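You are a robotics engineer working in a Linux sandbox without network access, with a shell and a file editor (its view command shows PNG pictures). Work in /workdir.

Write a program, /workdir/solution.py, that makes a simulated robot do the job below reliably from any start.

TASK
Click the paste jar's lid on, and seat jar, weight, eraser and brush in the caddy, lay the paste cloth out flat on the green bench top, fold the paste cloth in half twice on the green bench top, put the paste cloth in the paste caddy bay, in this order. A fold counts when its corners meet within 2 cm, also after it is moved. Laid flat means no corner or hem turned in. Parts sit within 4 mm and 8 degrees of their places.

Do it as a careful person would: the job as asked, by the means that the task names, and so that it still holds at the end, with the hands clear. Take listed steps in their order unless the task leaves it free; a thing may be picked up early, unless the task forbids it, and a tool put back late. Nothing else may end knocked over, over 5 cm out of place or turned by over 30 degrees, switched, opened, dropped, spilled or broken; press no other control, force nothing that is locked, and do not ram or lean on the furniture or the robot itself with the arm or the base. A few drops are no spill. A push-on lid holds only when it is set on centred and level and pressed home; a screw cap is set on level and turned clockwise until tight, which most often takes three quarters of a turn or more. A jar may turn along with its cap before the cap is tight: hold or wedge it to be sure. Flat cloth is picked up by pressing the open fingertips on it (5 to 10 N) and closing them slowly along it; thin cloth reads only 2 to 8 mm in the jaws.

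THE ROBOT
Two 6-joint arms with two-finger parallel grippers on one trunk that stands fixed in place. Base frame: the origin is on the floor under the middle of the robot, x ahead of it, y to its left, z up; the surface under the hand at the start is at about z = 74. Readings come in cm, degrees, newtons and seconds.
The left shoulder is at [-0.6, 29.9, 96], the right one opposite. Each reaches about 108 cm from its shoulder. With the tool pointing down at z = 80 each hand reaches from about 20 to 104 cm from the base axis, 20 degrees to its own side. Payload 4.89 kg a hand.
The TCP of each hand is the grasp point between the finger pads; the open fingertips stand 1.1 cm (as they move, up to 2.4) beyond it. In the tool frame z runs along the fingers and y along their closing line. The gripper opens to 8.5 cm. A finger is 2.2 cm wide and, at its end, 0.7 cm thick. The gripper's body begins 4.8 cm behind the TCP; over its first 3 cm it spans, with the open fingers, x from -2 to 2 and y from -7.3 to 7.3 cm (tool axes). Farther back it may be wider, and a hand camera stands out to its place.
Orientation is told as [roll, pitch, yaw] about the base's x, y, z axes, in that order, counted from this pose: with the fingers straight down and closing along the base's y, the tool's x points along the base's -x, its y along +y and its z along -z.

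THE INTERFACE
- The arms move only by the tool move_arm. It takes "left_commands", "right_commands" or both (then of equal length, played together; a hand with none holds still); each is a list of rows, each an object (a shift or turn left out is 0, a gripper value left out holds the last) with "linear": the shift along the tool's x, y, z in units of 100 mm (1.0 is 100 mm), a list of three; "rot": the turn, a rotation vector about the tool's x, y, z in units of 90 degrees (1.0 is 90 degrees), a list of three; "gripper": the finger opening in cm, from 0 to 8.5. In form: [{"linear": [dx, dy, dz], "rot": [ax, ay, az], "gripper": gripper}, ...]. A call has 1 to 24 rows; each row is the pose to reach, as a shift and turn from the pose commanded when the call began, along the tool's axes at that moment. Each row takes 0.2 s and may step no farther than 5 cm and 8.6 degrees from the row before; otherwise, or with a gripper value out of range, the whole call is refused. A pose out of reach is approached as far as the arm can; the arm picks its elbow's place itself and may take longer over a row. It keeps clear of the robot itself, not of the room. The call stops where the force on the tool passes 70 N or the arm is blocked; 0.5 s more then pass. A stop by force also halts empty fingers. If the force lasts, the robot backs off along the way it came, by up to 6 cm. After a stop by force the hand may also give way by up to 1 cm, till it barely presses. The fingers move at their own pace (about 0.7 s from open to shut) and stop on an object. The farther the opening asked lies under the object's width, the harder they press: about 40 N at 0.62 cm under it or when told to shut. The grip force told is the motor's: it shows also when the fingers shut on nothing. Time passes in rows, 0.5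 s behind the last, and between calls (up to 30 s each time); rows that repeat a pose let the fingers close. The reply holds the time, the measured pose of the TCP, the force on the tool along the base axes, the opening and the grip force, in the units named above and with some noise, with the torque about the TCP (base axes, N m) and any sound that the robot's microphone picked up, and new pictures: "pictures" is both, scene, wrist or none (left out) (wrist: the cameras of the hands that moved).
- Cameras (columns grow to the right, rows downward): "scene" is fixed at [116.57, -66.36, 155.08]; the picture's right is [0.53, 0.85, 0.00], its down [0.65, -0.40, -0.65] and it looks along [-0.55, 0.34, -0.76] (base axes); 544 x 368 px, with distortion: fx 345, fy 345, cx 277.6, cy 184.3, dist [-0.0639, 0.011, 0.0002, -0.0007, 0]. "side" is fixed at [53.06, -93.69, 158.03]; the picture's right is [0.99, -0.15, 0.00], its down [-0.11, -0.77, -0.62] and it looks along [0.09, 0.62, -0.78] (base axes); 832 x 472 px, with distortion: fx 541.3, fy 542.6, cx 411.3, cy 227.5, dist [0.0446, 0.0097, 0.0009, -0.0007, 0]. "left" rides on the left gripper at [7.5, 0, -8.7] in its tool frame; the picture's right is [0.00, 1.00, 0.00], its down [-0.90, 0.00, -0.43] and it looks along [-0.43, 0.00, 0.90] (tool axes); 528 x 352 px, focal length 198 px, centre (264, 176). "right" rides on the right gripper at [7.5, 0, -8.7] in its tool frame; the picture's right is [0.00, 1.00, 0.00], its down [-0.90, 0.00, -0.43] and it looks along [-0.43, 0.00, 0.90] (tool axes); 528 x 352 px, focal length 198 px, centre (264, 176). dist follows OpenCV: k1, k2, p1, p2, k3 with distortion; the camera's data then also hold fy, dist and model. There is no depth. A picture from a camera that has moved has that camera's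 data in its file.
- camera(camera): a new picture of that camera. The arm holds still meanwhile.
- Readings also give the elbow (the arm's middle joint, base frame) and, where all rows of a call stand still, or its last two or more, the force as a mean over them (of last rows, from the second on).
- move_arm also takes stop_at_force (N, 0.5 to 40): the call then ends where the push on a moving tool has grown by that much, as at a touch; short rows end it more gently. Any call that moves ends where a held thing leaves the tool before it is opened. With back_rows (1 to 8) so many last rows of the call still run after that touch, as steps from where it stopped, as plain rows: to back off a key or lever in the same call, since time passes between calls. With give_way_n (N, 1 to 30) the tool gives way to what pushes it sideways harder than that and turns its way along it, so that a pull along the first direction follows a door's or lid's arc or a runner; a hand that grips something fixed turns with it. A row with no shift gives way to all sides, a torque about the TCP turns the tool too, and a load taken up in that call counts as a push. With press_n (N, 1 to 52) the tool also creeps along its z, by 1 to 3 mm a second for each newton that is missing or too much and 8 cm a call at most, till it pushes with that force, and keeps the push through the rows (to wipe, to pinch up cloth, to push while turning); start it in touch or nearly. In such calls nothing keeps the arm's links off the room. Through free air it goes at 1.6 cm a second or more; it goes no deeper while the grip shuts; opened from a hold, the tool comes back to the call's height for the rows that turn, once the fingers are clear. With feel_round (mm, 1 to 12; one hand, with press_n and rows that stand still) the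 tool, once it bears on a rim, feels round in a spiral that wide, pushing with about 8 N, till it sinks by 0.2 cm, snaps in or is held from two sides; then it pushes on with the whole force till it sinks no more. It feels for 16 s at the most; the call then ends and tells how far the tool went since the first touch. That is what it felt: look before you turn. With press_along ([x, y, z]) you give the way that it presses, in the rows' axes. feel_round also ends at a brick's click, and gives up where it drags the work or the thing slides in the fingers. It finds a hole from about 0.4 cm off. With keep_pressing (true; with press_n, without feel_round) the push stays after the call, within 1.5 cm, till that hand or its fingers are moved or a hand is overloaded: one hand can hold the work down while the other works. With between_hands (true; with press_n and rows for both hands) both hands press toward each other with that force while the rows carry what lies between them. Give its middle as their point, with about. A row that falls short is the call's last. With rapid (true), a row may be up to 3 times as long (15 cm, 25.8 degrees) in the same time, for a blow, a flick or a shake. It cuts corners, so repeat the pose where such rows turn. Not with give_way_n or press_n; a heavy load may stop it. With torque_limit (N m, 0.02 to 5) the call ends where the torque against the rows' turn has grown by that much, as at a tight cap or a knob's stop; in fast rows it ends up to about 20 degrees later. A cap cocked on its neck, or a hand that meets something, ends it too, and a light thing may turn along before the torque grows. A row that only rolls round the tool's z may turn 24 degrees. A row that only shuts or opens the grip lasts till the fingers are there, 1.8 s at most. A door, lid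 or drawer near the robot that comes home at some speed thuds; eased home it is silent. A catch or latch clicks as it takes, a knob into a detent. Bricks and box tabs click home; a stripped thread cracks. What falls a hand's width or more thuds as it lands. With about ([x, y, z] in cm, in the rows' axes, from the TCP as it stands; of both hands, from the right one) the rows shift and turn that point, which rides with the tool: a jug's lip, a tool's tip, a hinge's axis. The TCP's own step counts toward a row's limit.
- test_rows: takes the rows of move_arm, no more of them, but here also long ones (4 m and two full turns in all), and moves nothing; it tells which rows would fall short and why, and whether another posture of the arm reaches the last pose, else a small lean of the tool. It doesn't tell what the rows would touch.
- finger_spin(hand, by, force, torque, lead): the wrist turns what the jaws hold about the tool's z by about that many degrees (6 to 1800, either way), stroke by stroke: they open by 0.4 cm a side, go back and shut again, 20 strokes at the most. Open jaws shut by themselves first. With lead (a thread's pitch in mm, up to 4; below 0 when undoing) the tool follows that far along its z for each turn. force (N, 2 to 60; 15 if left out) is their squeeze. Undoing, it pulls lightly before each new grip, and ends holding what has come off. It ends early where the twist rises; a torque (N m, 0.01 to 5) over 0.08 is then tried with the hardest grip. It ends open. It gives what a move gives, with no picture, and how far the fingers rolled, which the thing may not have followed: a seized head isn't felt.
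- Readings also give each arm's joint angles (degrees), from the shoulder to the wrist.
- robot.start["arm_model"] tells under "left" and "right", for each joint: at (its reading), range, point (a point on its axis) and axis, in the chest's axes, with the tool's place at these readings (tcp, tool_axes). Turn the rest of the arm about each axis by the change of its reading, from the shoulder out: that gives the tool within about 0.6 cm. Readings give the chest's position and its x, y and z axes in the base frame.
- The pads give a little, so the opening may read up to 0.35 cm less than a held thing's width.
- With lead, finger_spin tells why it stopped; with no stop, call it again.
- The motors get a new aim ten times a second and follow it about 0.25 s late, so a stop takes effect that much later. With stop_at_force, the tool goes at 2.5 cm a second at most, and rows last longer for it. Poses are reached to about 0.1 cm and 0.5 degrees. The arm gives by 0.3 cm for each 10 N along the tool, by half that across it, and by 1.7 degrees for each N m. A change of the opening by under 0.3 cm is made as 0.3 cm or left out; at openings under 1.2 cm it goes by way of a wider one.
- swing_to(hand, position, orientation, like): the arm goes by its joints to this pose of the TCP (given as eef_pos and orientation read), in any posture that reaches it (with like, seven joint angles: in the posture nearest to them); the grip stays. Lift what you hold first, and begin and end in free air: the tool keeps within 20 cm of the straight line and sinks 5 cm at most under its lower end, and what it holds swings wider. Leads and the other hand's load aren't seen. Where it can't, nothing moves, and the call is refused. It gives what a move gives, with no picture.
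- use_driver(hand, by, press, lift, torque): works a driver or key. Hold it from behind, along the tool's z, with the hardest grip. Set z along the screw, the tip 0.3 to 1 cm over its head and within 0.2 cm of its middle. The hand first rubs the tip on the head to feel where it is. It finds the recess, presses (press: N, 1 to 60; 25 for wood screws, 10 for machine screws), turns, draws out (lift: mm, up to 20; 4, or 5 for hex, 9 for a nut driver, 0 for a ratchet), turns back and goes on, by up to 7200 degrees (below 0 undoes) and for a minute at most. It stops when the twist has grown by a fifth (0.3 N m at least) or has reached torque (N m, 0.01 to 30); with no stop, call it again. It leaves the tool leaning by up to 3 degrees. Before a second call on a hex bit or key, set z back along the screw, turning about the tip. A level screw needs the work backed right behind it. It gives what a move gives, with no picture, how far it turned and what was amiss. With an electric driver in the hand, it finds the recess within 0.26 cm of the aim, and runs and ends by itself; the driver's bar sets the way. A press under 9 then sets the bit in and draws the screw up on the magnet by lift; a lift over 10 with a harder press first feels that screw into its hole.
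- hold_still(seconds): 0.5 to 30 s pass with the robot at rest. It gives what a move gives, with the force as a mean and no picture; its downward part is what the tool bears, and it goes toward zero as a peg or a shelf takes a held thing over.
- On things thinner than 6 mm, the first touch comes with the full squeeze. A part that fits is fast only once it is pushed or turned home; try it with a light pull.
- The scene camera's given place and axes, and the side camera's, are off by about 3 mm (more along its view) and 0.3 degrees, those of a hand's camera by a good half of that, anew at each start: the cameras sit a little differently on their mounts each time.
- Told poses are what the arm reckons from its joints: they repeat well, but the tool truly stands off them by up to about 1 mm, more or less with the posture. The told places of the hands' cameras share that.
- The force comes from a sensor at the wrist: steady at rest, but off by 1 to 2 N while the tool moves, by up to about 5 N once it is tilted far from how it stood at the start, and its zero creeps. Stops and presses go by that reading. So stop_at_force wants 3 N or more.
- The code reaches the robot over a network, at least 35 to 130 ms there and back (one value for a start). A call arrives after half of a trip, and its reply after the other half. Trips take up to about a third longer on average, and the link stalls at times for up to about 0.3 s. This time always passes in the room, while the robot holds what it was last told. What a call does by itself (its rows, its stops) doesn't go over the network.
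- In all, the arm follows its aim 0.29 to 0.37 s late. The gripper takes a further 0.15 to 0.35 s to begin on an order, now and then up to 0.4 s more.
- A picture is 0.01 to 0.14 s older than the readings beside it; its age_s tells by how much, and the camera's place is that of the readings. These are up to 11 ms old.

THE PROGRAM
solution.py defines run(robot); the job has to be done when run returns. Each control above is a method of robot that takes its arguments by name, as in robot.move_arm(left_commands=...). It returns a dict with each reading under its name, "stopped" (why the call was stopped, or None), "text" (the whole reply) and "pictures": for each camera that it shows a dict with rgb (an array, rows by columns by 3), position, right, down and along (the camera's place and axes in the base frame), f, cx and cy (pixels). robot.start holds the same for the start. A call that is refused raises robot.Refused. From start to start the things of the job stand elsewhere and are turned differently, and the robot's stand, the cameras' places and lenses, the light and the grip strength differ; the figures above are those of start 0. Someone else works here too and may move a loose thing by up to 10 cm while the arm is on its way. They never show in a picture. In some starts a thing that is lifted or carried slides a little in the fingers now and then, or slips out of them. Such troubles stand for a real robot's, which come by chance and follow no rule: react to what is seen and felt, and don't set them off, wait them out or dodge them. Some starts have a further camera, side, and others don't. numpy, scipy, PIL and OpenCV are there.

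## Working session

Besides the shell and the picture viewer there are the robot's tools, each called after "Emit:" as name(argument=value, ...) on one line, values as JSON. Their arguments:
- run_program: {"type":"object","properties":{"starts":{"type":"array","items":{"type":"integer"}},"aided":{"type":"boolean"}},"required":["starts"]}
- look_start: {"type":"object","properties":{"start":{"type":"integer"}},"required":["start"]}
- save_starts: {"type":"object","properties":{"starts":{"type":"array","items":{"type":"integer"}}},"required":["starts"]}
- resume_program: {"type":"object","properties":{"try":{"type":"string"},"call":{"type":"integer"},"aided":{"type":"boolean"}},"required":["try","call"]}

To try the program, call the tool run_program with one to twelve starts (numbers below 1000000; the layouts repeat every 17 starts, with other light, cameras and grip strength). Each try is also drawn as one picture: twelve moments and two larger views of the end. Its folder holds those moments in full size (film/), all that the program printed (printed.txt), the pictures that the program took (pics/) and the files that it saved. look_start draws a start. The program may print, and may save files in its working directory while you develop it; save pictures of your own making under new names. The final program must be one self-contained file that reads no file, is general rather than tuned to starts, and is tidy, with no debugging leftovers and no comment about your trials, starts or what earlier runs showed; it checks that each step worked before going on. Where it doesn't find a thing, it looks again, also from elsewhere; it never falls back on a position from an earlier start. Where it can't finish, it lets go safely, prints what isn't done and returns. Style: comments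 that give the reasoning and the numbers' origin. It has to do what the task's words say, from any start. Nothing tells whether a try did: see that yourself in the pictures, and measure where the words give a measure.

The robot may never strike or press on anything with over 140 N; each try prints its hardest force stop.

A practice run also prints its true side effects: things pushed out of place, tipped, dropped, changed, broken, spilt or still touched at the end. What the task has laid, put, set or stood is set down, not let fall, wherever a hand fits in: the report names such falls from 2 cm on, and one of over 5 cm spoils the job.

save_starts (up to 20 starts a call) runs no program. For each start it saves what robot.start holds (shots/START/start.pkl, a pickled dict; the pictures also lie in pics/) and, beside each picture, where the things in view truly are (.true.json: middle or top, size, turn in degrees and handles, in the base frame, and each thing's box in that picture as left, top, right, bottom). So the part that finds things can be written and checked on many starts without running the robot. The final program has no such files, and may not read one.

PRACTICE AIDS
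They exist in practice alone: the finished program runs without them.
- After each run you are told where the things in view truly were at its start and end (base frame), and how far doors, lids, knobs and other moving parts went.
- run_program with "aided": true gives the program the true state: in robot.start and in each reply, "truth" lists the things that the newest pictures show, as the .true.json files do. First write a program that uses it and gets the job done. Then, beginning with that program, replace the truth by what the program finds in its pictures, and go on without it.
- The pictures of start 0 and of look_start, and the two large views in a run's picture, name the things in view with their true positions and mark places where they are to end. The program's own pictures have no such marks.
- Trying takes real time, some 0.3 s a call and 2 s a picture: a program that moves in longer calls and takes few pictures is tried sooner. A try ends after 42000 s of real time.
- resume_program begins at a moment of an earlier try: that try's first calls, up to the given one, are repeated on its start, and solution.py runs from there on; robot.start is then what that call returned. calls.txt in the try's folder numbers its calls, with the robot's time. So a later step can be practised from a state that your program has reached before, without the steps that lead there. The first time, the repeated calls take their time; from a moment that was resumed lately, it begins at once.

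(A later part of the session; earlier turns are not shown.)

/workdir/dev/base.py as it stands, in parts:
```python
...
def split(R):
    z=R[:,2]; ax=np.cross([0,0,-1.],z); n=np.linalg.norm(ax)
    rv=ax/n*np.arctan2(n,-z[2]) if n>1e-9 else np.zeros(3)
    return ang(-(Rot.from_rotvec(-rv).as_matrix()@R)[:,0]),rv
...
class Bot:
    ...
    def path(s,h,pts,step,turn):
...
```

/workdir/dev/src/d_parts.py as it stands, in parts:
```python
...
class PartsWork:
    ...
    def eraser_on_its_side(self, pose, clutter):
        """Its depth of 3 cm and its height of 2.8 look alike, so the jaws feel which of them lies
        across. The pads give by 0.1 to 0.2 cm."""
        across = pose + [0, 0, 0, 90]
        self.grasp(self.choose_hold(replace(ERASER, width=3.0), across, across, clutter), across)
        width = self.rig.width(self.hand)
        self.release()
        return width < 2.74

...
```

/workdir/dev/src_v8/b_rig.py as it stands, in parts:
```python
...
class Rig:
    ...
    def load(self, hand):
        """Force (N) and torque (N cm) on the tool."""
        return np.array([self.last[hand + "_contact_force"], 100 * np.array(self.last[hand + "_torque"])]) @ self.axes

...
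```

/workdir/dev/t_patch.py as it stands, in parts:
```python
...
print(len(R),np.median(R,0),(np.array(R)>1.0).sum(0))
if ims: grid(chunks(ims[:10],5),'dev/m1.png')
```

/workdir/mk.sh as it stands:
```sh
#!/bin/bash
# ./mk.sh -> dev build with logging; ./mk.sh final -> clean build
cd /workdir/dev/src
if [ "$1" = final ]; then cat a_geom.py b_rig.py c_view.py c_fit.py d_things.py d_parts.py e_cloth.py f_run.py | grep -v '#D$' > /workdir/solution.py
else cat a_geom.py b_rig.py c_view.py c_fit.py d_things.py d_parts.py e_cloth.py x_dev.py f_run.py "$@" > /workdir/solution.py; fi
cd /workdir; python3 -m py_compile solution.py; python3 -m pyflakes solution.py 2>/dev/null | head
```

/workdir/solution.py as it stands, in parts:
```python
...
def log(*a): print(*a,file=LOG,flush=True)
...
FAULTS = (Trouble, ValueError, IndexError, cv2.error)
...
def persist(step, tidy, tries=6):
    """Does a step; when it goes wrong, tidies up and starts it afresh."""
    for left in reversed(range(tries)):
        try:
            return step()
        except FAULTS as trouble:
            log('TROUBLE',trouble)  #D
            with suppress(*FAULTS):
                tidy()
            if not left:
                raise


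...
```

Emit:
run_program(starts=[444,445,447,449,452,453,456,457], aided=true)

```text
start 444: the program ran to its end; ended at 261 s after 190 calls; force stops 0; side effects: none; picture: runs/037_start444/film.png
truly, at the start (base frame, cm): paste jar middle [70.4, 33.2, 76.4], turned 74.0 degrees; brass weight middle [73.6, 20.4, 76.1], turned -116.0 degrees; eraser middle [73.8, 8.6, 75.4], turned -140.0 degrees; paste brush middle [61.3, 33.9, 74.6], turned 166.0 degrees; jar lid middle [64.5, 14.3, 74.6], turned -54.0 degrees; paste cloth middle [93.3, 5.0, 76.0], its own corners [[87.9, 10.7, 74.5], [85.6, -3.8, 74.5], [96.3, -4.8, 76.4], [101.0, 9.2, 75.8]], 42% lying open; green bench top top [98.0, -9.0, 74.0], turned -90.0 degrees; paste caddy bay top [90.0, 40.1, 74.8], turned -90.0 degrees; second right window handle middle [63.6, 67.8, 117.7], turned to 0.0 degrees (shut 0.0, open 90.0); letter k block middle [89.7, -12.2, 76.0], turned -90.0 degrees; letter m block middle [89.7, -17.0, 76.0], turned -90.0 degrees
truly, at the end (base frame, cm): 
truly, parts that move: second right window handle turns from 0 (shut) to 90 (open) degrees: 0 at the start, 0 to 0 on the way, 0 at the end; second right window sash turns from 0 (shut) to 80 (open) degrees: 0 at the start, 0 to 0 on the way, 0 at the end

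start 445: the program ran to its end; ended at 156 s after 96 calls; force stops 0; side effects: none; picture: runs/037_start445/film.png
truly, at the start (base frame, cm): paste jar middle [69.4, 43.6, 76.4], turned 100.0 degrees; brass weight middle [69.9, -3.1, 76.1], turned 171.0 degrees; eraser middle [72.0, 3.1, 75.4], turned 69.0 degrees; paste brush middle [65.0, 25.6, 74.6], turned 170.0 degrees; jar lid middle [71.8, 15.3, 74.6], turned 179.0 degrees; paste cloth middle [93.0, 5.3, 76.0], its own corners [[87.6, 11.1, 74.5], [85.9, -3.8, 74.5], [92.6, -2.6, 76.9], [100.4, 8.8, 74.4]], 38% lying open; green bench top top [98.0, -9.0, 74.0], turned -90.0 degrees; paste caddy bay top [90.0, 40.1, 74.8], turned -90.0 degrees; second right window handle middle [63.6, 67.8, 117.7], turned to 0.0 degrees (shut 0.0, open 90.0); letter k block middle [89.7, -12.2, 76.0], turned -90.0 degrees; letter m block middle [89.7, -17.0, 76.0], turned -90.0 degrees; type spacer middle [89.7, -21.8, 75.8], turned -90.0 degrees; letter o block middle [94.5, -12.2, 76.0], turned -90.0 degrees; letter r block middle [94.5, -17.0, 76.0], turned -90.0 degrees; letter e block middle [94.5, -21.8, 76.0], turned -90.0 degrees
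truly, at the end (base frame, cm): paste jar middle [69.4, 43.6, 76.4], turned 100.0 degrees; brass weight middle [69.9, -3.1, 76.1], turned 171.0 degrees; eraser middle [89.8, 26.1, 76.2], turned 90.0 degrees; paste brush middle [65.0, 25.6, 74.6], turned 170.0 degrees; jar lid middle [71.8, 15.3, 74.6], turned 179.0 degrees; paste cloth middle [93.0, 5.3, 76.0], its own corners [[87.6, 11.1, 74.5], [85.9, -3.8, 74.5], [92.6, -2.6, 76.9], [100.4, 8.8, 74.4]], 38% lying open; green bench top top [98.0, -9.0, 74.0], turned -90.0 degrees; paste caddy bay top [90.0, 40.1, 74.8], turned -90.0 degrees; second right window handle middle [63.6, 67.8, 117.7], turned to 0.0 degrees (shut 0.0, open 90.0)
truly, parts that move: second right window handle turns from 0 (shut) to 90 (open) degrees: 0 at the start, 0 to 0 on the way, 0 at the end

start 447: the program ran to its end; ended at 150 s after 104 calls; force stops 0; side effects: none; picture: runs/037_start447/film.png
truly, at the start (base frame, cm): paste jar middle [82.8, -20.5, 76.4], turned -27.0 degrees; brass weight middle [46.5, -51.9, 76.1], turned -118.0 degrees; eraser middle [73.4, -31.2, 75.4], turned 64.0 degrees; paste brush middle [53.0, -44.8, 74.6], turned -109.0 degrees; jar lid middle [64.7, -33.3, 74.6], turned 21.0 degrees; paste cloth middle [65.6, -65.4, 76.1], its own corners [[66.6, -57.0, 74.5], [54.5, -67.4, 74.5], [59.8, -71.1, 76.5], [73.8, -68.3, 75.8]], 35% lying open; green bench top top [59.4, -79.2, 74.0], turned -135.0 degrees; paste caddy bay top [88.5, -38.8, 74.8], turned -135.0 degrees; letter k block middle [51.3, -75.6, 76.0], turned -135.0 degrees; drip tray middle [64.8, -63.5, 74.9], turned -139.0 degrees; letter m block middle [47.9, -79.0, 76.0], turned -135.0 degrees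; letter o block middle [54.7, -79.0, 76.0], turned -135.0 degrees; type spacer middle [44.5, -82.4, 75.8], turned -135.0 degrees; letter r block middle [51.3, -82.4, 76.0], turned -135.0 degrees; type board middle [51.3, -82.4, 74.6], turned -135.0 degrees; letter e block middle [47.9, -85.8, 76.0], turned -135.0 degrees
truly, at the end (base frame, cm): paste jar middle [82.8, -20.5, 76.4], turned -27.0 degrees; brass weight middle [46.5, -51.9, 76.1], turned -118.0 degrees; eraser middle [78.4, -48.5, 76.2], turned 45.0 degrees; paste brush middle [53.0, -44.8, 74.6], turned -109.0 degrees; jar lid middle [64.7, -33.3, 74.6], turned 21.0 degrees; paste cloth middle [65.6, -65.4, 76.1], its own corners [[66.6, -57.0, 74.5], [54.5, -67.4, 74.5], [59.8, -71.1, 76.5], [73.8, -68.3, 75.8]], 35% lying open; green bench top top [59.4, -79.2, 74.0], turned -135.0 degrees; paste caddy bay top [88.5, -38.8, 74.8], turned -135.0 degrees; type spacer middle [44.5, -82.4, 75.8], turned -135.0 degrees; letter m block middle [47.9, -79.0, 76.0], turned -135.0 degrees; letter e block middle [47.9, -85.8, 76.0], turned -135.0 degrees; letter k block middle [51.3, -75.6, 76.0], turned -135.0 degrees; type chase middle [34.7, -94.7, 75.5], turned -135.0 degrees; letter r block middle [51.3, -82.4, 76.0], turned -135.0 degrees; type board middle [51.3, -82.4, 74.6], turned -135.0 degrees; letter o block middle [54.7, -79.0, 76.0], turned -135.0 degrees
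truly, parts that move: second right window handle turns from 0 (shut) to 90 (open) degrees: 0 at the start, 0 to 0 on the way, 0 at the end; second right window sash turns from 0 (shut) to 80 (open) degrees: 0 at the start, 0 to 0 on the way, 0 at the end

start 449: the program ran to its end; ended at 195 s after 122 calls; force stops 0; side effects: none; picture: runs/037_start449/film.png
truly, at the start (base frame, cm): paste jar middle [85.5, -9.5, 76.4], turned -24.0 degrees; brass weight middle [73.1, -29.3, 76.1], turned -139.0 degrees; eraser middle [59.8, -43.3, 75.4], turned -147.0 degrees; paste brush middle [64.1, -25.0, 74.6], turned -32.0 degrees; jar lid middle [68.6, -38.6, 74.6], turned -93.0 degrees; paste cloth middle [73.7, -52.9, 75.7], its own corners [[69.2, -49.0, 75.4], [63.6, -46.4, 77.8], [74.8, -67.5, 74.5], [84.7, -55.4, 74.5]], 47% lying open; green bench top top [70.0, -68.6, 74.0], turned -135.0 degrees; paste caddy bay top [99.1, -28.2, 74.8], turned -135.0 degrees; letter k block middle [61.9, -65.0, 76.0], turned -135.0 degrees; letter m block middle [58.5, -68.4, 76.0], turned -135.0 degrees; type spacer middle [55.1, -71.8, 75.8], turned -135.0 degrees; letter o block middle [65.3, -68.4, 76.0], turned -135.0 degrees; letter r block middle [61.9, -71.8, 76.0], turned -135.0 degrees; type board middle [61.9, -71.8, 74.6], turned -135.0 degrees; letter e block middle [58.5, -75.2, 76.0], turned -135.0 degrees; drip tray middle [75.8, -54.8, 74.9], turned -139.0 degrees
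truly, at the end (base frame, cm): paste jar middle [85.5, -9.5, 76.4], turned -24.0 degrees; brass weight middle [73.1, -29.3, 76.1], turned -139.0 degrees; eraser middle [89.1, -37.8, 76.2], turned -135.0 degrees; paste brush middle [64.1, -25.0, 74.6], turned -32.0 degrees; jar lid middle [68.6, -38.6, 74.6], turned -93.0 degrees; paste cloth middle [73.7, -52.9, 75.7], its own corners [[69.2, -49.0, 75.4], [63.6, -46.4, 77.8], [74.8, -67.5, 74.5], [84.7, -55.4, 74.5]], 47% lying open; green bench top top [70.0, -68.6, 74.0], turned -135.0 degrees; paste caddy bay top [99.1, -28.2, 74.8], turned -135.0 degrees; type spacer middle [55.1, -71.8, 75.8], turned -135.0 degrees; letter m block middle [58.5, -68.4, 76.0], turned -135.0 degrees; type chase middle [45.3, -84.1, 75.5], turned -135.0 degrees; letter e block middle [58.5, -75.2, 76.0], turned -135.0 degrees; letter k block middle [61.9, -65.0, 76.0], turned -135.0 degrees; letter r block middle [61.9, -71.8, 76.0], turned -135.0 degrees; type board middle [61.9, -71.8, 74.6], turned -135.0 degrees; letter o block middle [65.3, -68.4, 76.0], turned -135.0 degrees
truly, parts that move: second right window handle turns from 0 (shut) to 90 (open) degrees: 0 at the start, 0 to 0 on the way, 0 at the end

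start 452: the program ran to its end; ended at 144 s after 88 calls; force stops 0; side effects: none; picture: runs/037_start452/film.png
truly, at the start (base frame, cm): paste jar middle [66.9, 55.5, 76.4], turned 16.0 degrees; brass weight middle [72.8, 30.0, 76.1], turned -96.0 degrees; eraser middle [63.0, 14.9, 75.4], turned -52.0 degrees; paste brush middle [62.8, 39.8, 74.6], turned -15.0 degrees; jar lid middle [70.3, 42.3, 74.6], turned -100.0 degrees; paste cloth middle [92.5, 15.0, 76.0], its own corners [[86.8, 21.4, 74.5], [85.4, 6.1, 74.5], [92.4, 7.1, 76.4], [100.4, 20.2, 74.1]], 37% lying open; green bench top top [98.0, 1.0, 74.0], turned -90.0 degrees; paste caddy bay top [90.0, 50.1, 74.8], turned -90.0 degrees; second right window handle middle [63.5, 77.9, 117.7], turned to 0.0 degrees (shut 0.0, open 90.0); letter k block middle [89.7, -2.2, 76.0], turned -90.0 degrees; letter m block middle [89.7, -7.0, 76.0], turned -90.0 degrees; type spacer middle [89.7, -11.8, 75.8], turned -90.0 degrees; drip tray middle [87.5, 14.6, 74.9], turned -86.0 degrees
truly, at the end (base frame, cm): paste jar middle [66.9, 55.5, 76.4], turned 16.0 degrees; brass weight middle [72.8, 30.0, 76.1], turned -96.0 degrees; eraser middle [89.6, 36.2, 76.2], turned -90.0 degrees; paste brush middle [62.8, 39.8, 74.6], turned -15.0 degrees; jar lid middle [70.3, 42.3, 74.6], turned -100.0 degrees; paste cloth middle [92.5, 15.0, 76.0], its own corners [[86.8, 21.4, 74.5], [85.4, 6.1, 74.5], [92.4, 7.1, 76.4], [100.4, 20.2, 74.1]], 37% lying open; green bench top top [98.0, 1.0, 74.0], turned -90.0 degrees; paste caddy bay top [90.0, 50.1, 74.8], turned -90.0 degrees
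truly, parts that move: second right window handle turns from 0 (shut) to 90 (open) degrees: 0 at the start, 0 to 0 on the way, 0 at the end

start 453: the program ran to its end; ended at 146 s after 112 calls; force stops 0; side effects: none; picture: runs/037_start453/film.png
truly, at the start (base frame, cm): paste jar middle [78.1, 46.5, 76.4], turned 8.0 degrees; brass weight middle [77.4, 13.6, 76.1], turned -84.0 degrees; eraser middle [78.0, 54.3, 75.4], turned 62.0 degrees; paste brush middle [72.6, 29.0, 74.6], turned 178.0 degrees; jar lid middle [79.2, 28.6, 74.6], turned -168.0 degrees; paste cloth middle [97.9, 9.7, 75.9], its own corners [[92.8, 16.7, 74.5], [91.2, 1.0, 74.5], [97.6, 1.7, 77.3], [104.6, 14.0, 74.1]], 37% lying open; green bench top top [103.0, -4.0, 74.0], turned -90.0 degrees; paste caddy bay top [95.0, 45.1, 74.8], turned -90.0 degrees; second right window handle middle [68.6, 72.8, 117.7], turned to 0.0 degrees (shut 0.0, open 90.0)
truly, at the end (base frame, cm): paste jar middle [78.1, 46.5, 76.4], turned 8.0 degrees; brass weight middle [77.4, 13.6, 76.1], turned -84.0 degrees; eraser middle [94.7, 31.2, 76.2], turned 90.0 degrees; paste brush middle [72.6, 29.0, 74.6], turned 178.0 degrees; jar lid middle [79.2, 28.6, 74.6], turned -168.0 degrees; paste cloth middle [97.9, 9.7, 75.9], its own corners [[92.8, 16.7, 74.5], [91.2, 1.0, 74.5], [97.6, 1.7, 77.3], [104.6, 14.0, 74.1]], 37% lying open; green bench top top [103.0, -4.0, 74.0], turned -90.0 degrees; paste caddy bay top [95.0, 45.1, 74.8], turned -90.0 degrees
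truly, parts that move: second right window handle turns from 0 (shut) to 90 (open) degrees: 0 at the start, 0 to 0 on the way, 0 at the end

start 456: the program ran to its end; ended at 169 s after 121 calls; force stops 0; side effects: none; picture: runs/037_start456/film.png
truly, at the start (base frame, cm): paste jar middle [58.2, -46.9, 76.4], turned -7.0 degrees; brass weight middle [62.4, -30.0, 76.1], turned 18.0 degrees; eraser middle [66.0, -37.4, 75.4], turned -73.0 degrees; paste brush middle [81.1, -20.5, 74.6], turned 120.0 degrees; jar lid middle [71.3, -19.4, 74.6], turned 39.0 degrees; paste cloth middle [64.8, -65.1, 76.0], its own corners [[61.7, -59.6, 74.5], [53.5, -66.4, 74.5], [59.9, -73.1, 74.5], [73.9, -66.6, 74.5]], 39% lying open; green bench top top [59.4, -79.2, 74.0], turned -135.0 degrees; paste caddy bay top [88.5, -38.8, 74.8], turned -135.0 degrees; second right window handle middle [89.4, -0.5, 117.7], turned to 0.0 degrees (shut 0.0, open 90.0); drip tray middle [64.0, -65.6, 74.9], turned -134.0 degrees; letter k block middle [51.3, -75.6, 76.0], turned -135.0 degrees; letter o block middle [54.7, -79.0, 76.0], turned -135.0 degrees; letter m block middle [47.9, -79.0, 76.0], turned -135.0 degrees; letter r block middle [51.3, -82.4, 76.0], turned -135.0 degrees; type spacer middle [44.5, -82.4, 75.8], turned -135.0 degrees; type board middle [51.3, -82.4, 74.6], turned -135.0 degrees
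truly, at the end (base frame, cm): paste jar middle [58.2, -46.9, 76.4], turned -7.0 degrees; brass weight middle [62.4, -30.0, 76.1], turned 18.0 degrees; eraser middle [78.4, -48.5, 76.2], turned -135.0 degrees; paste brush middle [81.1, -20.5, 74.6], turned 120.0 degrees; jar lid middle [71.3, -19.4, 74.6], turned 39.0 degrees; paste cloth middle [64.8, -65.1, 76.0], its own corners [[61.7, -59.6, 74.5], [53.5, -66.4, 74.5], [59.9, -73.1, 74.5], [73.9, -66.6, 74.5]], 39% lying open; green bench top top [59.4, -79.2, 74.0], turned -135.0 degrees; paste caddy bay top [88.5, -38.8, 74.8], turned -135.0 degrees; type spacer middle [44.5, -82.4, 75.8], turned -135.0 degrees; letter m block middle [47.9, -79.0, 76.0], turned -135.0 degrees; letter k block middle [51.3, -75.6, 76.0], turned -135.0 degrees; type chase middle [34.7, -94.7, 75.5], turned -135.0 degrees; letter r block middle [51.3, -82.4, 76.0], turned -135.0 degrees; type board middle [51.3, -82.4, 74.6], turned -135.0 degrees; letter o block middle [54.7, -79.0, 76.0], turned -135.0 degrees; line clamp middle [45.8, -97.0, 75.0], turned -135.0 degrees
truly, parts that move: second right window handle turns from 0 (shut) to 90 (open) degrees: 0 at the start, 0 to 0 on the way, 0 at the end; second right window sash turns from 0 (shut) to 80 (open) degrees: 0 at the start, 0 to 0 on the way, 0 at the end

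start 457: the program ran to its end; ended at 169 s after 106 calls; force stops 0; side effects: none; picture: runs/037_start457/film.png
truly, at the start (base frame, cm): paste jar middle [66.3, 44.8, 76.4], turned -174.0 degrees; brass weight middle [78.0, 15.2, 76.1], turned -62.0 degrees; eraser middle [71.7, -2.8, 75.4], turned 136.0 degrees; paste brush middle [61.9, 27.6, 74.6], turned -2.0 degrees; jar lid middle [69.9, 22.4, 74.6], turned 123.0 degrees; paste cloth middle [91.8, 5.2, 75.8], its own corners [[84.5, 9.8, 74.8], [80.9, -1.9, 74.1], [96.3, -4.4, 75.3], [100.3, 7.9, 74.5]], 46% lying open; green bench top top [98.0, -9.0, 74.0], turned -90.0 degrees; paste caddy bay top [90.0, 40.1, 74.8], turned -90.0 degrees; second right window handle middle [63.6, 67.8, 117.7], turned to 0.0 degrees (shut 0.0, open 90.0); paste caddy middle [90.0, 35.0, 75.7], turned -90.0 degrees; letter k block middle [89.7, -12.2, 76.0], turned -90.0 degrees; letter m block middle [89.7, -17.0, 76.0], turned -90.0 degrees; type spacer middle [89.7, -21.8, 75.8], turned -90.0 degrees
truly, at the end (base frame, cm): paste jar middle [66.3, 44.8, 76.4], turned -174.0 degrees; brass weight middle [78.0, 15.2, 76.1], turned -62.0 degrees; eraser middle [89.7, 26.1, 76.2], turned 90.0 degrees; paste brush middle [61.9, 27.6, 74.6], turned -2.0 degrees; jar lid middle [69.9, 22.4, 74.6], turned 123.0 degrees; paste cloth middle [91.8, 5.2, 75.8], its own corners [[84.5, 9.8, 74.8], [80.9, -1.9, 74.1], [96.3, -4.4, 75.3], [100.3, 7.9, 74.5]], 46% lying open; green bench top top [98.0, -9.0, 74.0], turned -90.0 degrees; paste caddy bay top [90.0, 40.1, 74.8], turned -90.0 degrees; second right window handle middle [63.6, 67.8, 117.7], turned to 0.0 degrees (shut 0.0, open 90.0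)
truly, parts that move: second right window handle turns from 0 (shut) to 90 (open) degrees: 0 at the start, 0 to 0 on the way, 0 at the end
```

```bash
cd /workdir; for d in runs/037*; do echo == $d; grep -v '^saw\|^frame\|^cam\|  down' $d/log.txt | cut -c1-140; done
```

```text
== runs/037_start444
took eraser 2.88 hold 400 0 0
SIDE? False
took eraser 3.84 hold -50 -15 0
stand_up t 58.6 left [  5.9 -38.2  76.8] 0 [60. -0.] F [1.3, -0.6, 1.4] w 3.84
took eraser 2.68 hold 272 0 0
took eraser 3.84 hold 2 -15 0
stand_up t 101.5 left [  6.  -40.   76.8] 0 [60.  0.] F [1.4, -0.1, 0.9] w 3.84
took eraser 2.88 hold 270 0 0
took eraser 3.84 hold 1 0 0
  STOP 137.7 stopped in row 5 (left hand): the held thing left the tool; the commanded pose is now the measured o
TROUBLE stopped in row 5 (left hand): the held thing left the tool
fetch [ 24.6 -15.3] t 157.3 left [ 24.6 -15.3  78.5] 70 [-0. -0.] F [0.0, -0.9, 0.8] w 2.88
took eraser 2.88 hold 250 0 0
took eraser 3.84 hold 340 0 180
  STOP 199.9 stopped in row 10 (left hand): the held thing left the tool; the commanded pose is now the measured 
  NOTE 199.9 heard: thud
TROUBLE stopped in row 10 (left hand): the held thing left the tool
took eraser 2.88 hold 433 0 0
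took eraser 2.88 hold 433 0 0
  touch 1.14 [-1.3 -0.4  6.2] [0.3 3.3] [0.07 0.17] z76.0 tilt180
SET eraser [0.07 0.07] z74.8 tilt180
END 260.8 calls 190 real 673
== runs/037_start445
took eraser 2.88 hold 429 0 0
SIDE? False
took eraser 3.8 hold -21 -15 0
stand_up t 60.6 left [  5.9 -35.1  77. ] 0 [60. -0.] F [0.0, -0.4, 0.8] w 3.8
took eraser 2.68 hold 270 0 0
took eraser 3.8 hold 0 -15 0
stand_up t 105.4 left [  5.9 -35.1  76.9] 0 [60. -0.] F [-0.3, -1.0, 0.8] w 3.8
took eraser 2.84 hold 270 0 0
took eraser 3.84 hold -1 0 0
SET eraser [ 0.07 -0.03] z74.8 tilt180
END 155.7 calls 96 real 379
== runs/037_start447
took eraser 2.91 hold 109 0 0
SIDE? False
took eraser 3.87 hold 19 -15 0
stand_up t 59.0 right [ 6.  -3.  76.9] 0 [60. -0.] F [-2.8, -4.7, 3.7] w 3.87
took eraser 2.73 hold 90 0 0
took eraser 3.87 hold 0 -15 0
stand_up t 102.9 right [ 6.  -3.  76.8] 0 [60.  0.] F [-2.0, -4.7, 4.5] w 3.87
took eraser 2.91 hold 90 0 0
took eraser 3.87 hold 0 0 0
SET eraser [-0.01 -0.03] z74.8 tilt180
END 149.8 calls 104 real 374
== runs/037_start449
took eraser 2.88 hold 437 0 0
SIDE? False
took eraser 3.84 hold -13 -15 0
stand_up t 58.8 right [  5.9 -40.   77. ] 0 [60. -0.] F [2.5, 0.6, 0.1] w 3.84
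took eraser 2.68 hold 89 0 0
took eraser 3.79 hold -1 -15 0
  STOP 99.5 stopped in row 6 (right hand): the held thing left the tool; the commanded pose is now the measured 
  NOTE 99.5 heard: thud
TROUBLE stopped in row 6 (right hand): the held thing left the tool
took eraser 2.68 hold 89 0 0
took eraser 3.79 hold -1 -15 0
stand_up t 143.2 right [  5.9 -40.   76.9] 0 [60. -0.] F [3.0, 0.5, -0.6] w 3.79
took eraser 2.88 hold 91 0 0
took eraser 3.84 hold 0 0 0
SET eraser [-0.01  0.11] z74.8 tilt0
END 194.6 calls 122 real 468
== runs/037_start452
took eraser 2.88 hold 308 0 0
SIDE? False
took eraser 3.84 hold 38 -15 0
stand_up t 55.8 left [  5.9 -35.3  76.9] 0 [60. -0.] F [1.0, -2.5, 1.4] w 3.84
took eraser 2.68 hold 270 0 0
took eraser 3.84 hold 0 -15 0
stand_up t 96.5 left [  6.  -35.3  76.7] 0 [60. -0.] F [0.3, -2.7, 1.8] w 3.84
took eraser 2.88 hold 270 0 0
took eraser 3.84 hold 0 0 0
SET eraser [-0.13  0.07] z74.8 tilt180
END 143.9 calls 88 real 343
== runs/037_start453
took eraser 2.88 hold 421 6 0
SIDE? False
took eraser 3.84 hold -29 -15 0
stand_up t 58.0 left [ 5.9 -2.9 76.8] 0 [60.  0.] F [-0.1, -0.2, 2.4] w 3.84
took eraser 2.71 hold 91 0 0
took eraser 3.84 hold 1 -15 0
stand_up t 100.9 left [ 6.  -3.  76.8] 0 [60. -0.] F [1.0, -0.2, 2.0] w 3.84
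took eraser 2.88 hold 91 0 0
took eraser 2.88 hold 91 0 0
SET eraser [-0.03  0.07] z74.8 tilt180
END 145.6 calls 112 real 383
== runs/037_start456
took eraser 2.88 hold 332 0 0
SIDE? False
took eraser 3.8 hold 62 -15 0
stand_up t 60.3 right [  6.  -22.9  76.9] 0 [60.  0.] F [1.3, 0.1, 0.0] w 3.8
took eraser 0.0 hold 90 0 0
TROUBLE the eraser was missed
took eraser 2.68 hold 85 0 0
took eraser 3.8 hold -5 -15 0
stand_up t 123.6 right [  5.8 -23.2  76.7] 0 [60.  0.] F [1.5, 0.4, 0.4] w 3.8
took eraser 2.88 hold 90 0 0
took eraser 3.84 hold -1 0 0
SET eraser [-0.01 -0.03] z74.8 tilt180
END 169.3 calls 121 real 424
== runs/037_start457
took eraser 0.0 hold 316 0 0
TROUBLE the eraser was missed
took eraser 2.88 hold 314 0 0
SIDE? False
took eraser 3.84 hold 44 -15 0
stand_up t 76.7 left [  6.  -31.5  76.9] 0 [60.  0.] F [0.8, 0.8, 0.4] w 3.84
took eraser 2.68 hold 270 0 0
took eraser 3.84 hold 0 -15 0
stand_up t 120.5 left [  5.9 -31.4  76.8] 0 [60.  0.] F [0.9, 1.1, 0.6] w 3.84
took eraser 2.88 hold 270 0 0
took eraser 3.84 hold 0 0 0
SET eraser [-0.03 -0.03] z74.8 tilt180
END 168.8 calls 106 real 409
```

```bash
cd /workdir && python3 - <<'E'
import sys; sys.path.insert(0,'dev'); from ed import *
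sub('d_parts',[("The pads give by 0.1 to 0.2 cm.","The pads give by about 0.12 cm."),("return width < 2.74","return width < 2.78")])
import glob,pickle,cv2,numpy as np
T=[]
for s in (445,449,452):
    fs=sorted(glob.glob('runs/037_start%d/p*_over_eraser.pkl'%s))
    row=[]
    for f in (fs[0],fs[1],fs[-1]):
        q=pickle.load(open(f,'rb')); im=q['rgb']
        row.append(cv2.resize(im[80:170,219:309],None,fx=3,fy=3,interpolation=cv2.INTER_CUBIC))
    T.append(np.hstack(row))
cv2.imwrite('dev/m1.png',np.vstack(T)[...,::-1])
E
```

```text
(no output)
```

View /workdir/dev/m1.png

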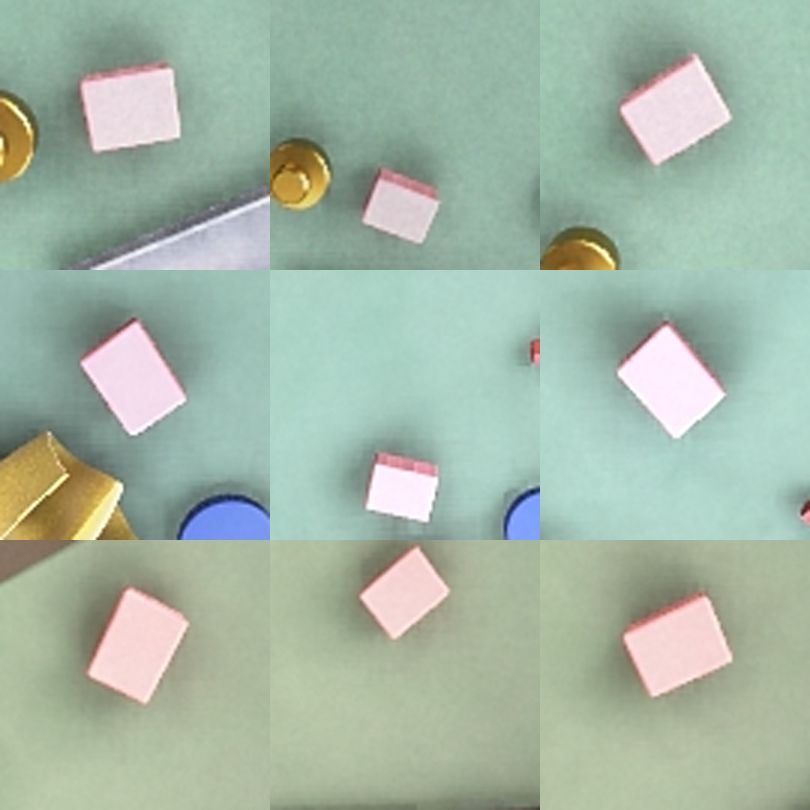

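```bash
cd /workdir && python3 - <<'E'
import re
for f in 'a_geom b_rig c_view c_fit d_things d_parts e_cloth'.split():
    p='dev/src/%s.py'%f; s=open(p).read().rstrip('\n')+'\n\n\n'; open(p,'w').write(s)
E
./mk.sh && timeout 500 python3 dev/dry.py 0 10 2>&1 | cut -c1-120; ./mk.sh final; wc solution.py; grep -n 'log(\|#D\|\.tag\|\.why\|rig\.cl\|rig\.st\b\|print(' solution.py; python3 -m pyflakes solution.py; python3 -m pycodestyle --max-line-length=130 solution.py 2>&1 | head -20; awk 'length>120' solution.py | wc -l; python3 - <<'E'
import ast,re
s=open('/workdir/solution.py').read(); t=ast.parse(s)
names=[n.name for n in ast.walk(t) if isinstance(n,(ast.FunctionDef,ast.ClassDef))]+[x.id for n in t.body if isinstance(n,ast.Assign) for x in n.targets if isinstance(x,ast.Name)]+[a.asname or a.name for n in t.body if isinstance(n,(ast.Import,ast.ImportFrom)) for a in n.names]
print([n for n in set(names) if len(re.findall(r'\b'+n+r'\b',s))<2])
E
```

```text
0 [-84.  -0.] [-25. -60.] time 440 calls 312 pics 66
   | bite [('r', -35, [0.0, 0.0, 0.0], 0.36), ('l', -35, [0.0, 0.0, 0.0], 0.36)] | comb 20.0 | bite [('r', -35, [0.0, 0.
   out right short -14.8 [-4.0, -45.0, 87.0] 
   out left gap -7.7 [-6.0, -44.0, 86.0] ('w3', 'upper')
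10 [-52.  -9.] [-52. -93.] time 435 calls 380 pics 66
   | bite [('r', 0, [0.0, 0.0, 0.0], 0.36), ('l', 0.0, [0.0, 0.0, 0.0], 0.36)] | comb 24 | bite [('r', 0, [0.0, 0.0, 0.0
 1745 11802 91178 solution.py
379:    log = np.log(rgb)
1745:        print(f"Stopped: {trouble}. Not done: {'; '.join(to_do) or 'take the hands away'}.")
python3.13: No module named pycodestyle
19
[]
python3.13: No module named pyflakes
```

```bash
cd /workdir && python3 - <<'E'
import sys; sys.path.insert(0,'dev'); from ed import *
sub('f_run',[("""        except FAULTS as trouble:
            log('TROUBLE',trouble)  #D""","""        except FAULTS:
            import sys; log('TROUBLE',repr(sys.exception()))  #D""")])
E
./mk.sh final; cat > dev/lint.py <<'E'
import dis,builtins,types,ast
src=open('/workdir/solution.py').read(); ns={}; code=compile(src,'s','exec'); exec(code,ns)
def walk(c):
    for i in dis.get_instructions(c):
        if i.opname=='LOAD_GLOBAL' and i.argval not in ns and not hasattr(builtins,i.argval): print('undefined',i.argval,c.co_name)
    for k in c.co_consts:
        if isinstance(k,types.CodeType): walk(k)
walk(code)
t=ast.parse(src)
for f in ast.walk(t):
    if isinstance(f,ast.FunctionDef):
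        st={n.id for n in ast.walk(f) if isinstance(n,ast.Name) and isinstance(n.ctx,ast.Store)}|{a.arg for a in f.args.args}
        ld={n.id for n in ast.walk(f) if isinstance(n,ast.Name) and isinstance(n.ctx,ast.Load)}
        if st-ld-{'_','self'}: print('unused',f.name,st-ld-{'_','self'})
attrs={n.attr for n in ast.walk(t) if isinstance(n,ast.Attribute) and isinstance(n.value,ast.Name) and n.value.id in('rig','self','parts','cloth') and isinstance(n.ctx,ast.Load)}
defs={n.name for n in ast.walk(t) if isinstance(n,ast.FunctionDef)}|{n.attr for n in ast.walk(t) if isinstance(n,ast.Attribute) and isinstance(n.ctx,ast.Store)}|{n.id for n in ast.walk(t) if isinstance(n,ast.Name) and isinstance(n.ctx,ast.Store)}
print('attrs?',attrs-defs)
E
python3 dev/lint.py; awk 'length>125 {print FILENAME": "FNR": "length}' solution.py; sed -n 1,14p solution.py
```

```text
unused largest {'count'}
unused is_blue {'light'}
attrs? set()
solution.py: 216: 136
solution.py: 537: 130
solution.py: 795: 128
solution.py: 918: 138
solution.py: 1443: 127
solution.py: 1482: 138
solution.py: 1577: 137
solution.py: 1614: 128
solution.py: 1624: 126
solution.py: 1628: 128
import itertools
from contextlib import suppress
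from dataclasses import dataclass, replace
from typing import Callable

import cv2
import numpy as np
from scipy import ndimage
from scipy.optimize import least_squares
from scipy.spatial.transform import Rotation
from scipy.stats import siegelslopes

# ---------------------------------------------------------------- geometry
```

```bash
cd /workdir && for f in a_geom b_rig c_view c_fit d_things d_parts e_cloth f_run; do awk -v f=$f 'length>120 && !/#D$/ {print f":"FNR": "$0}' dev/src/$f.py; done
```

```text
b_rig:136:         return self.roll(hand, *end) - self.roll(hand, *start) + wrap(self.heading(hand, *end) - self.heading(hand, *start))
b_rig:144:         return [self.within_reach(hand, start[0] + s * (end[0] - start[0]), tool(yaw + s * swing, lean + s * (end_lean - lean)), beyond)
b_rig:158:                 count = max(count, int(np.ceil(max(far / step, (abs(self._yaw_change(hand, *legs[hand])) + tip) / turn))))
c_view:88:     yellow = (red > 0.1) & (blue < -0.2 - 1.6 * np.maximum(red - 0.27, 0)) & (light > np.where(plan.x < 0.5, -0.7, -1.4))
c_fit:84:         found = ndimage.gaussian_filter1d(self.strength(pixels + steps[:, None, None] * normals, normals), 1.5, 0, mode="nearest")
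d_things:45:         points += [(plan.x[column.argmax(), 0], y) for y, column in zip(plan.y[0, ::5], step.T[::5]) if column.max() > 0.01]
d_things:198:         others = ndimage.binary_opening(self.things) & (cv2.dilate(self.body(part.shape, pose), np.ones((9, 9), np.uint8)) == 0)
d_parts:128:         self.rig.go(self.hand, *[self.rig.within_reach(self.hand, at(p, CARRY), a) for p, a in (self.rig.pose(self.hand), (point, axes))],
e_cloth:19:     facing = max(np.arange(outward - within, outward + within + 0.1), key=lambda a: len(rim(a)) - np.std(rim(a) @ unit(a)))
e_cloth:123:         point, axes = rig.level_jaws(hand, at(spot, BENCH + 2.6) + ahead, rig.facing(hand, spot, self.tray[3] + 90), 2.5)
e_cloth:219:         rig.go(hand, *[rig.reaching(hand, at([x, y], BENCH + up), askew) for x, up in ((-7, 5), (2, 4), (24, 3.8))], step=3)
e_cloth:240:         rig.go(hand, (point + at(via - place, 0), spin(turn / 2) @ axes), (point + at(to - place, 0), spin(turn) @ axes),
e_cloth:322:                 self.tips = {"right": at_edge(ys["right"] + margin / 3, right), "left": at_edge(ys["left"] - margin / 3, left)}
e_cloth:351:                     if all(self.rig.stretch(hand, *pose) < self.rig.SPAN for hand, pose in self.held_at(x, height).items()))
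e_cloth:364:             rig.move(self.paths([(far, 23.7), (far - 6, 21), (far - 10, 18.3), (far - 17, 11), (min(1, far - 22), 4), (-4, 1)]), step=1.7)
e_cloth:467:                      for share, height, inward, roll in ((0, 0.3, 0, -90), (0.03, 3, 0, -80), (0.25, 7.5, 0.8, -20), (0.5, 9.5, 1.2, 50),
e_cloth:508:             return [rig.within_reach(hand, *slanted(at(origin + far * unit(along), BENCH + height), aim, ROLLS[hand], slant), 1)
e_cloth:518:         rig.go(hand, *[(rig.pose(hand)[0] + [-back, 0, up], None) for back, up in ((1.5, 0.7), (3.2, 2.5), (4, 7))], step=1.5)
e_cloth:524:         if not mask.any() or np.abs(plan.outline(mask).mean(0) - bay).max() > 4 or extent(plan.outline(mask))[1] > SIDE / 2 + 4:
```

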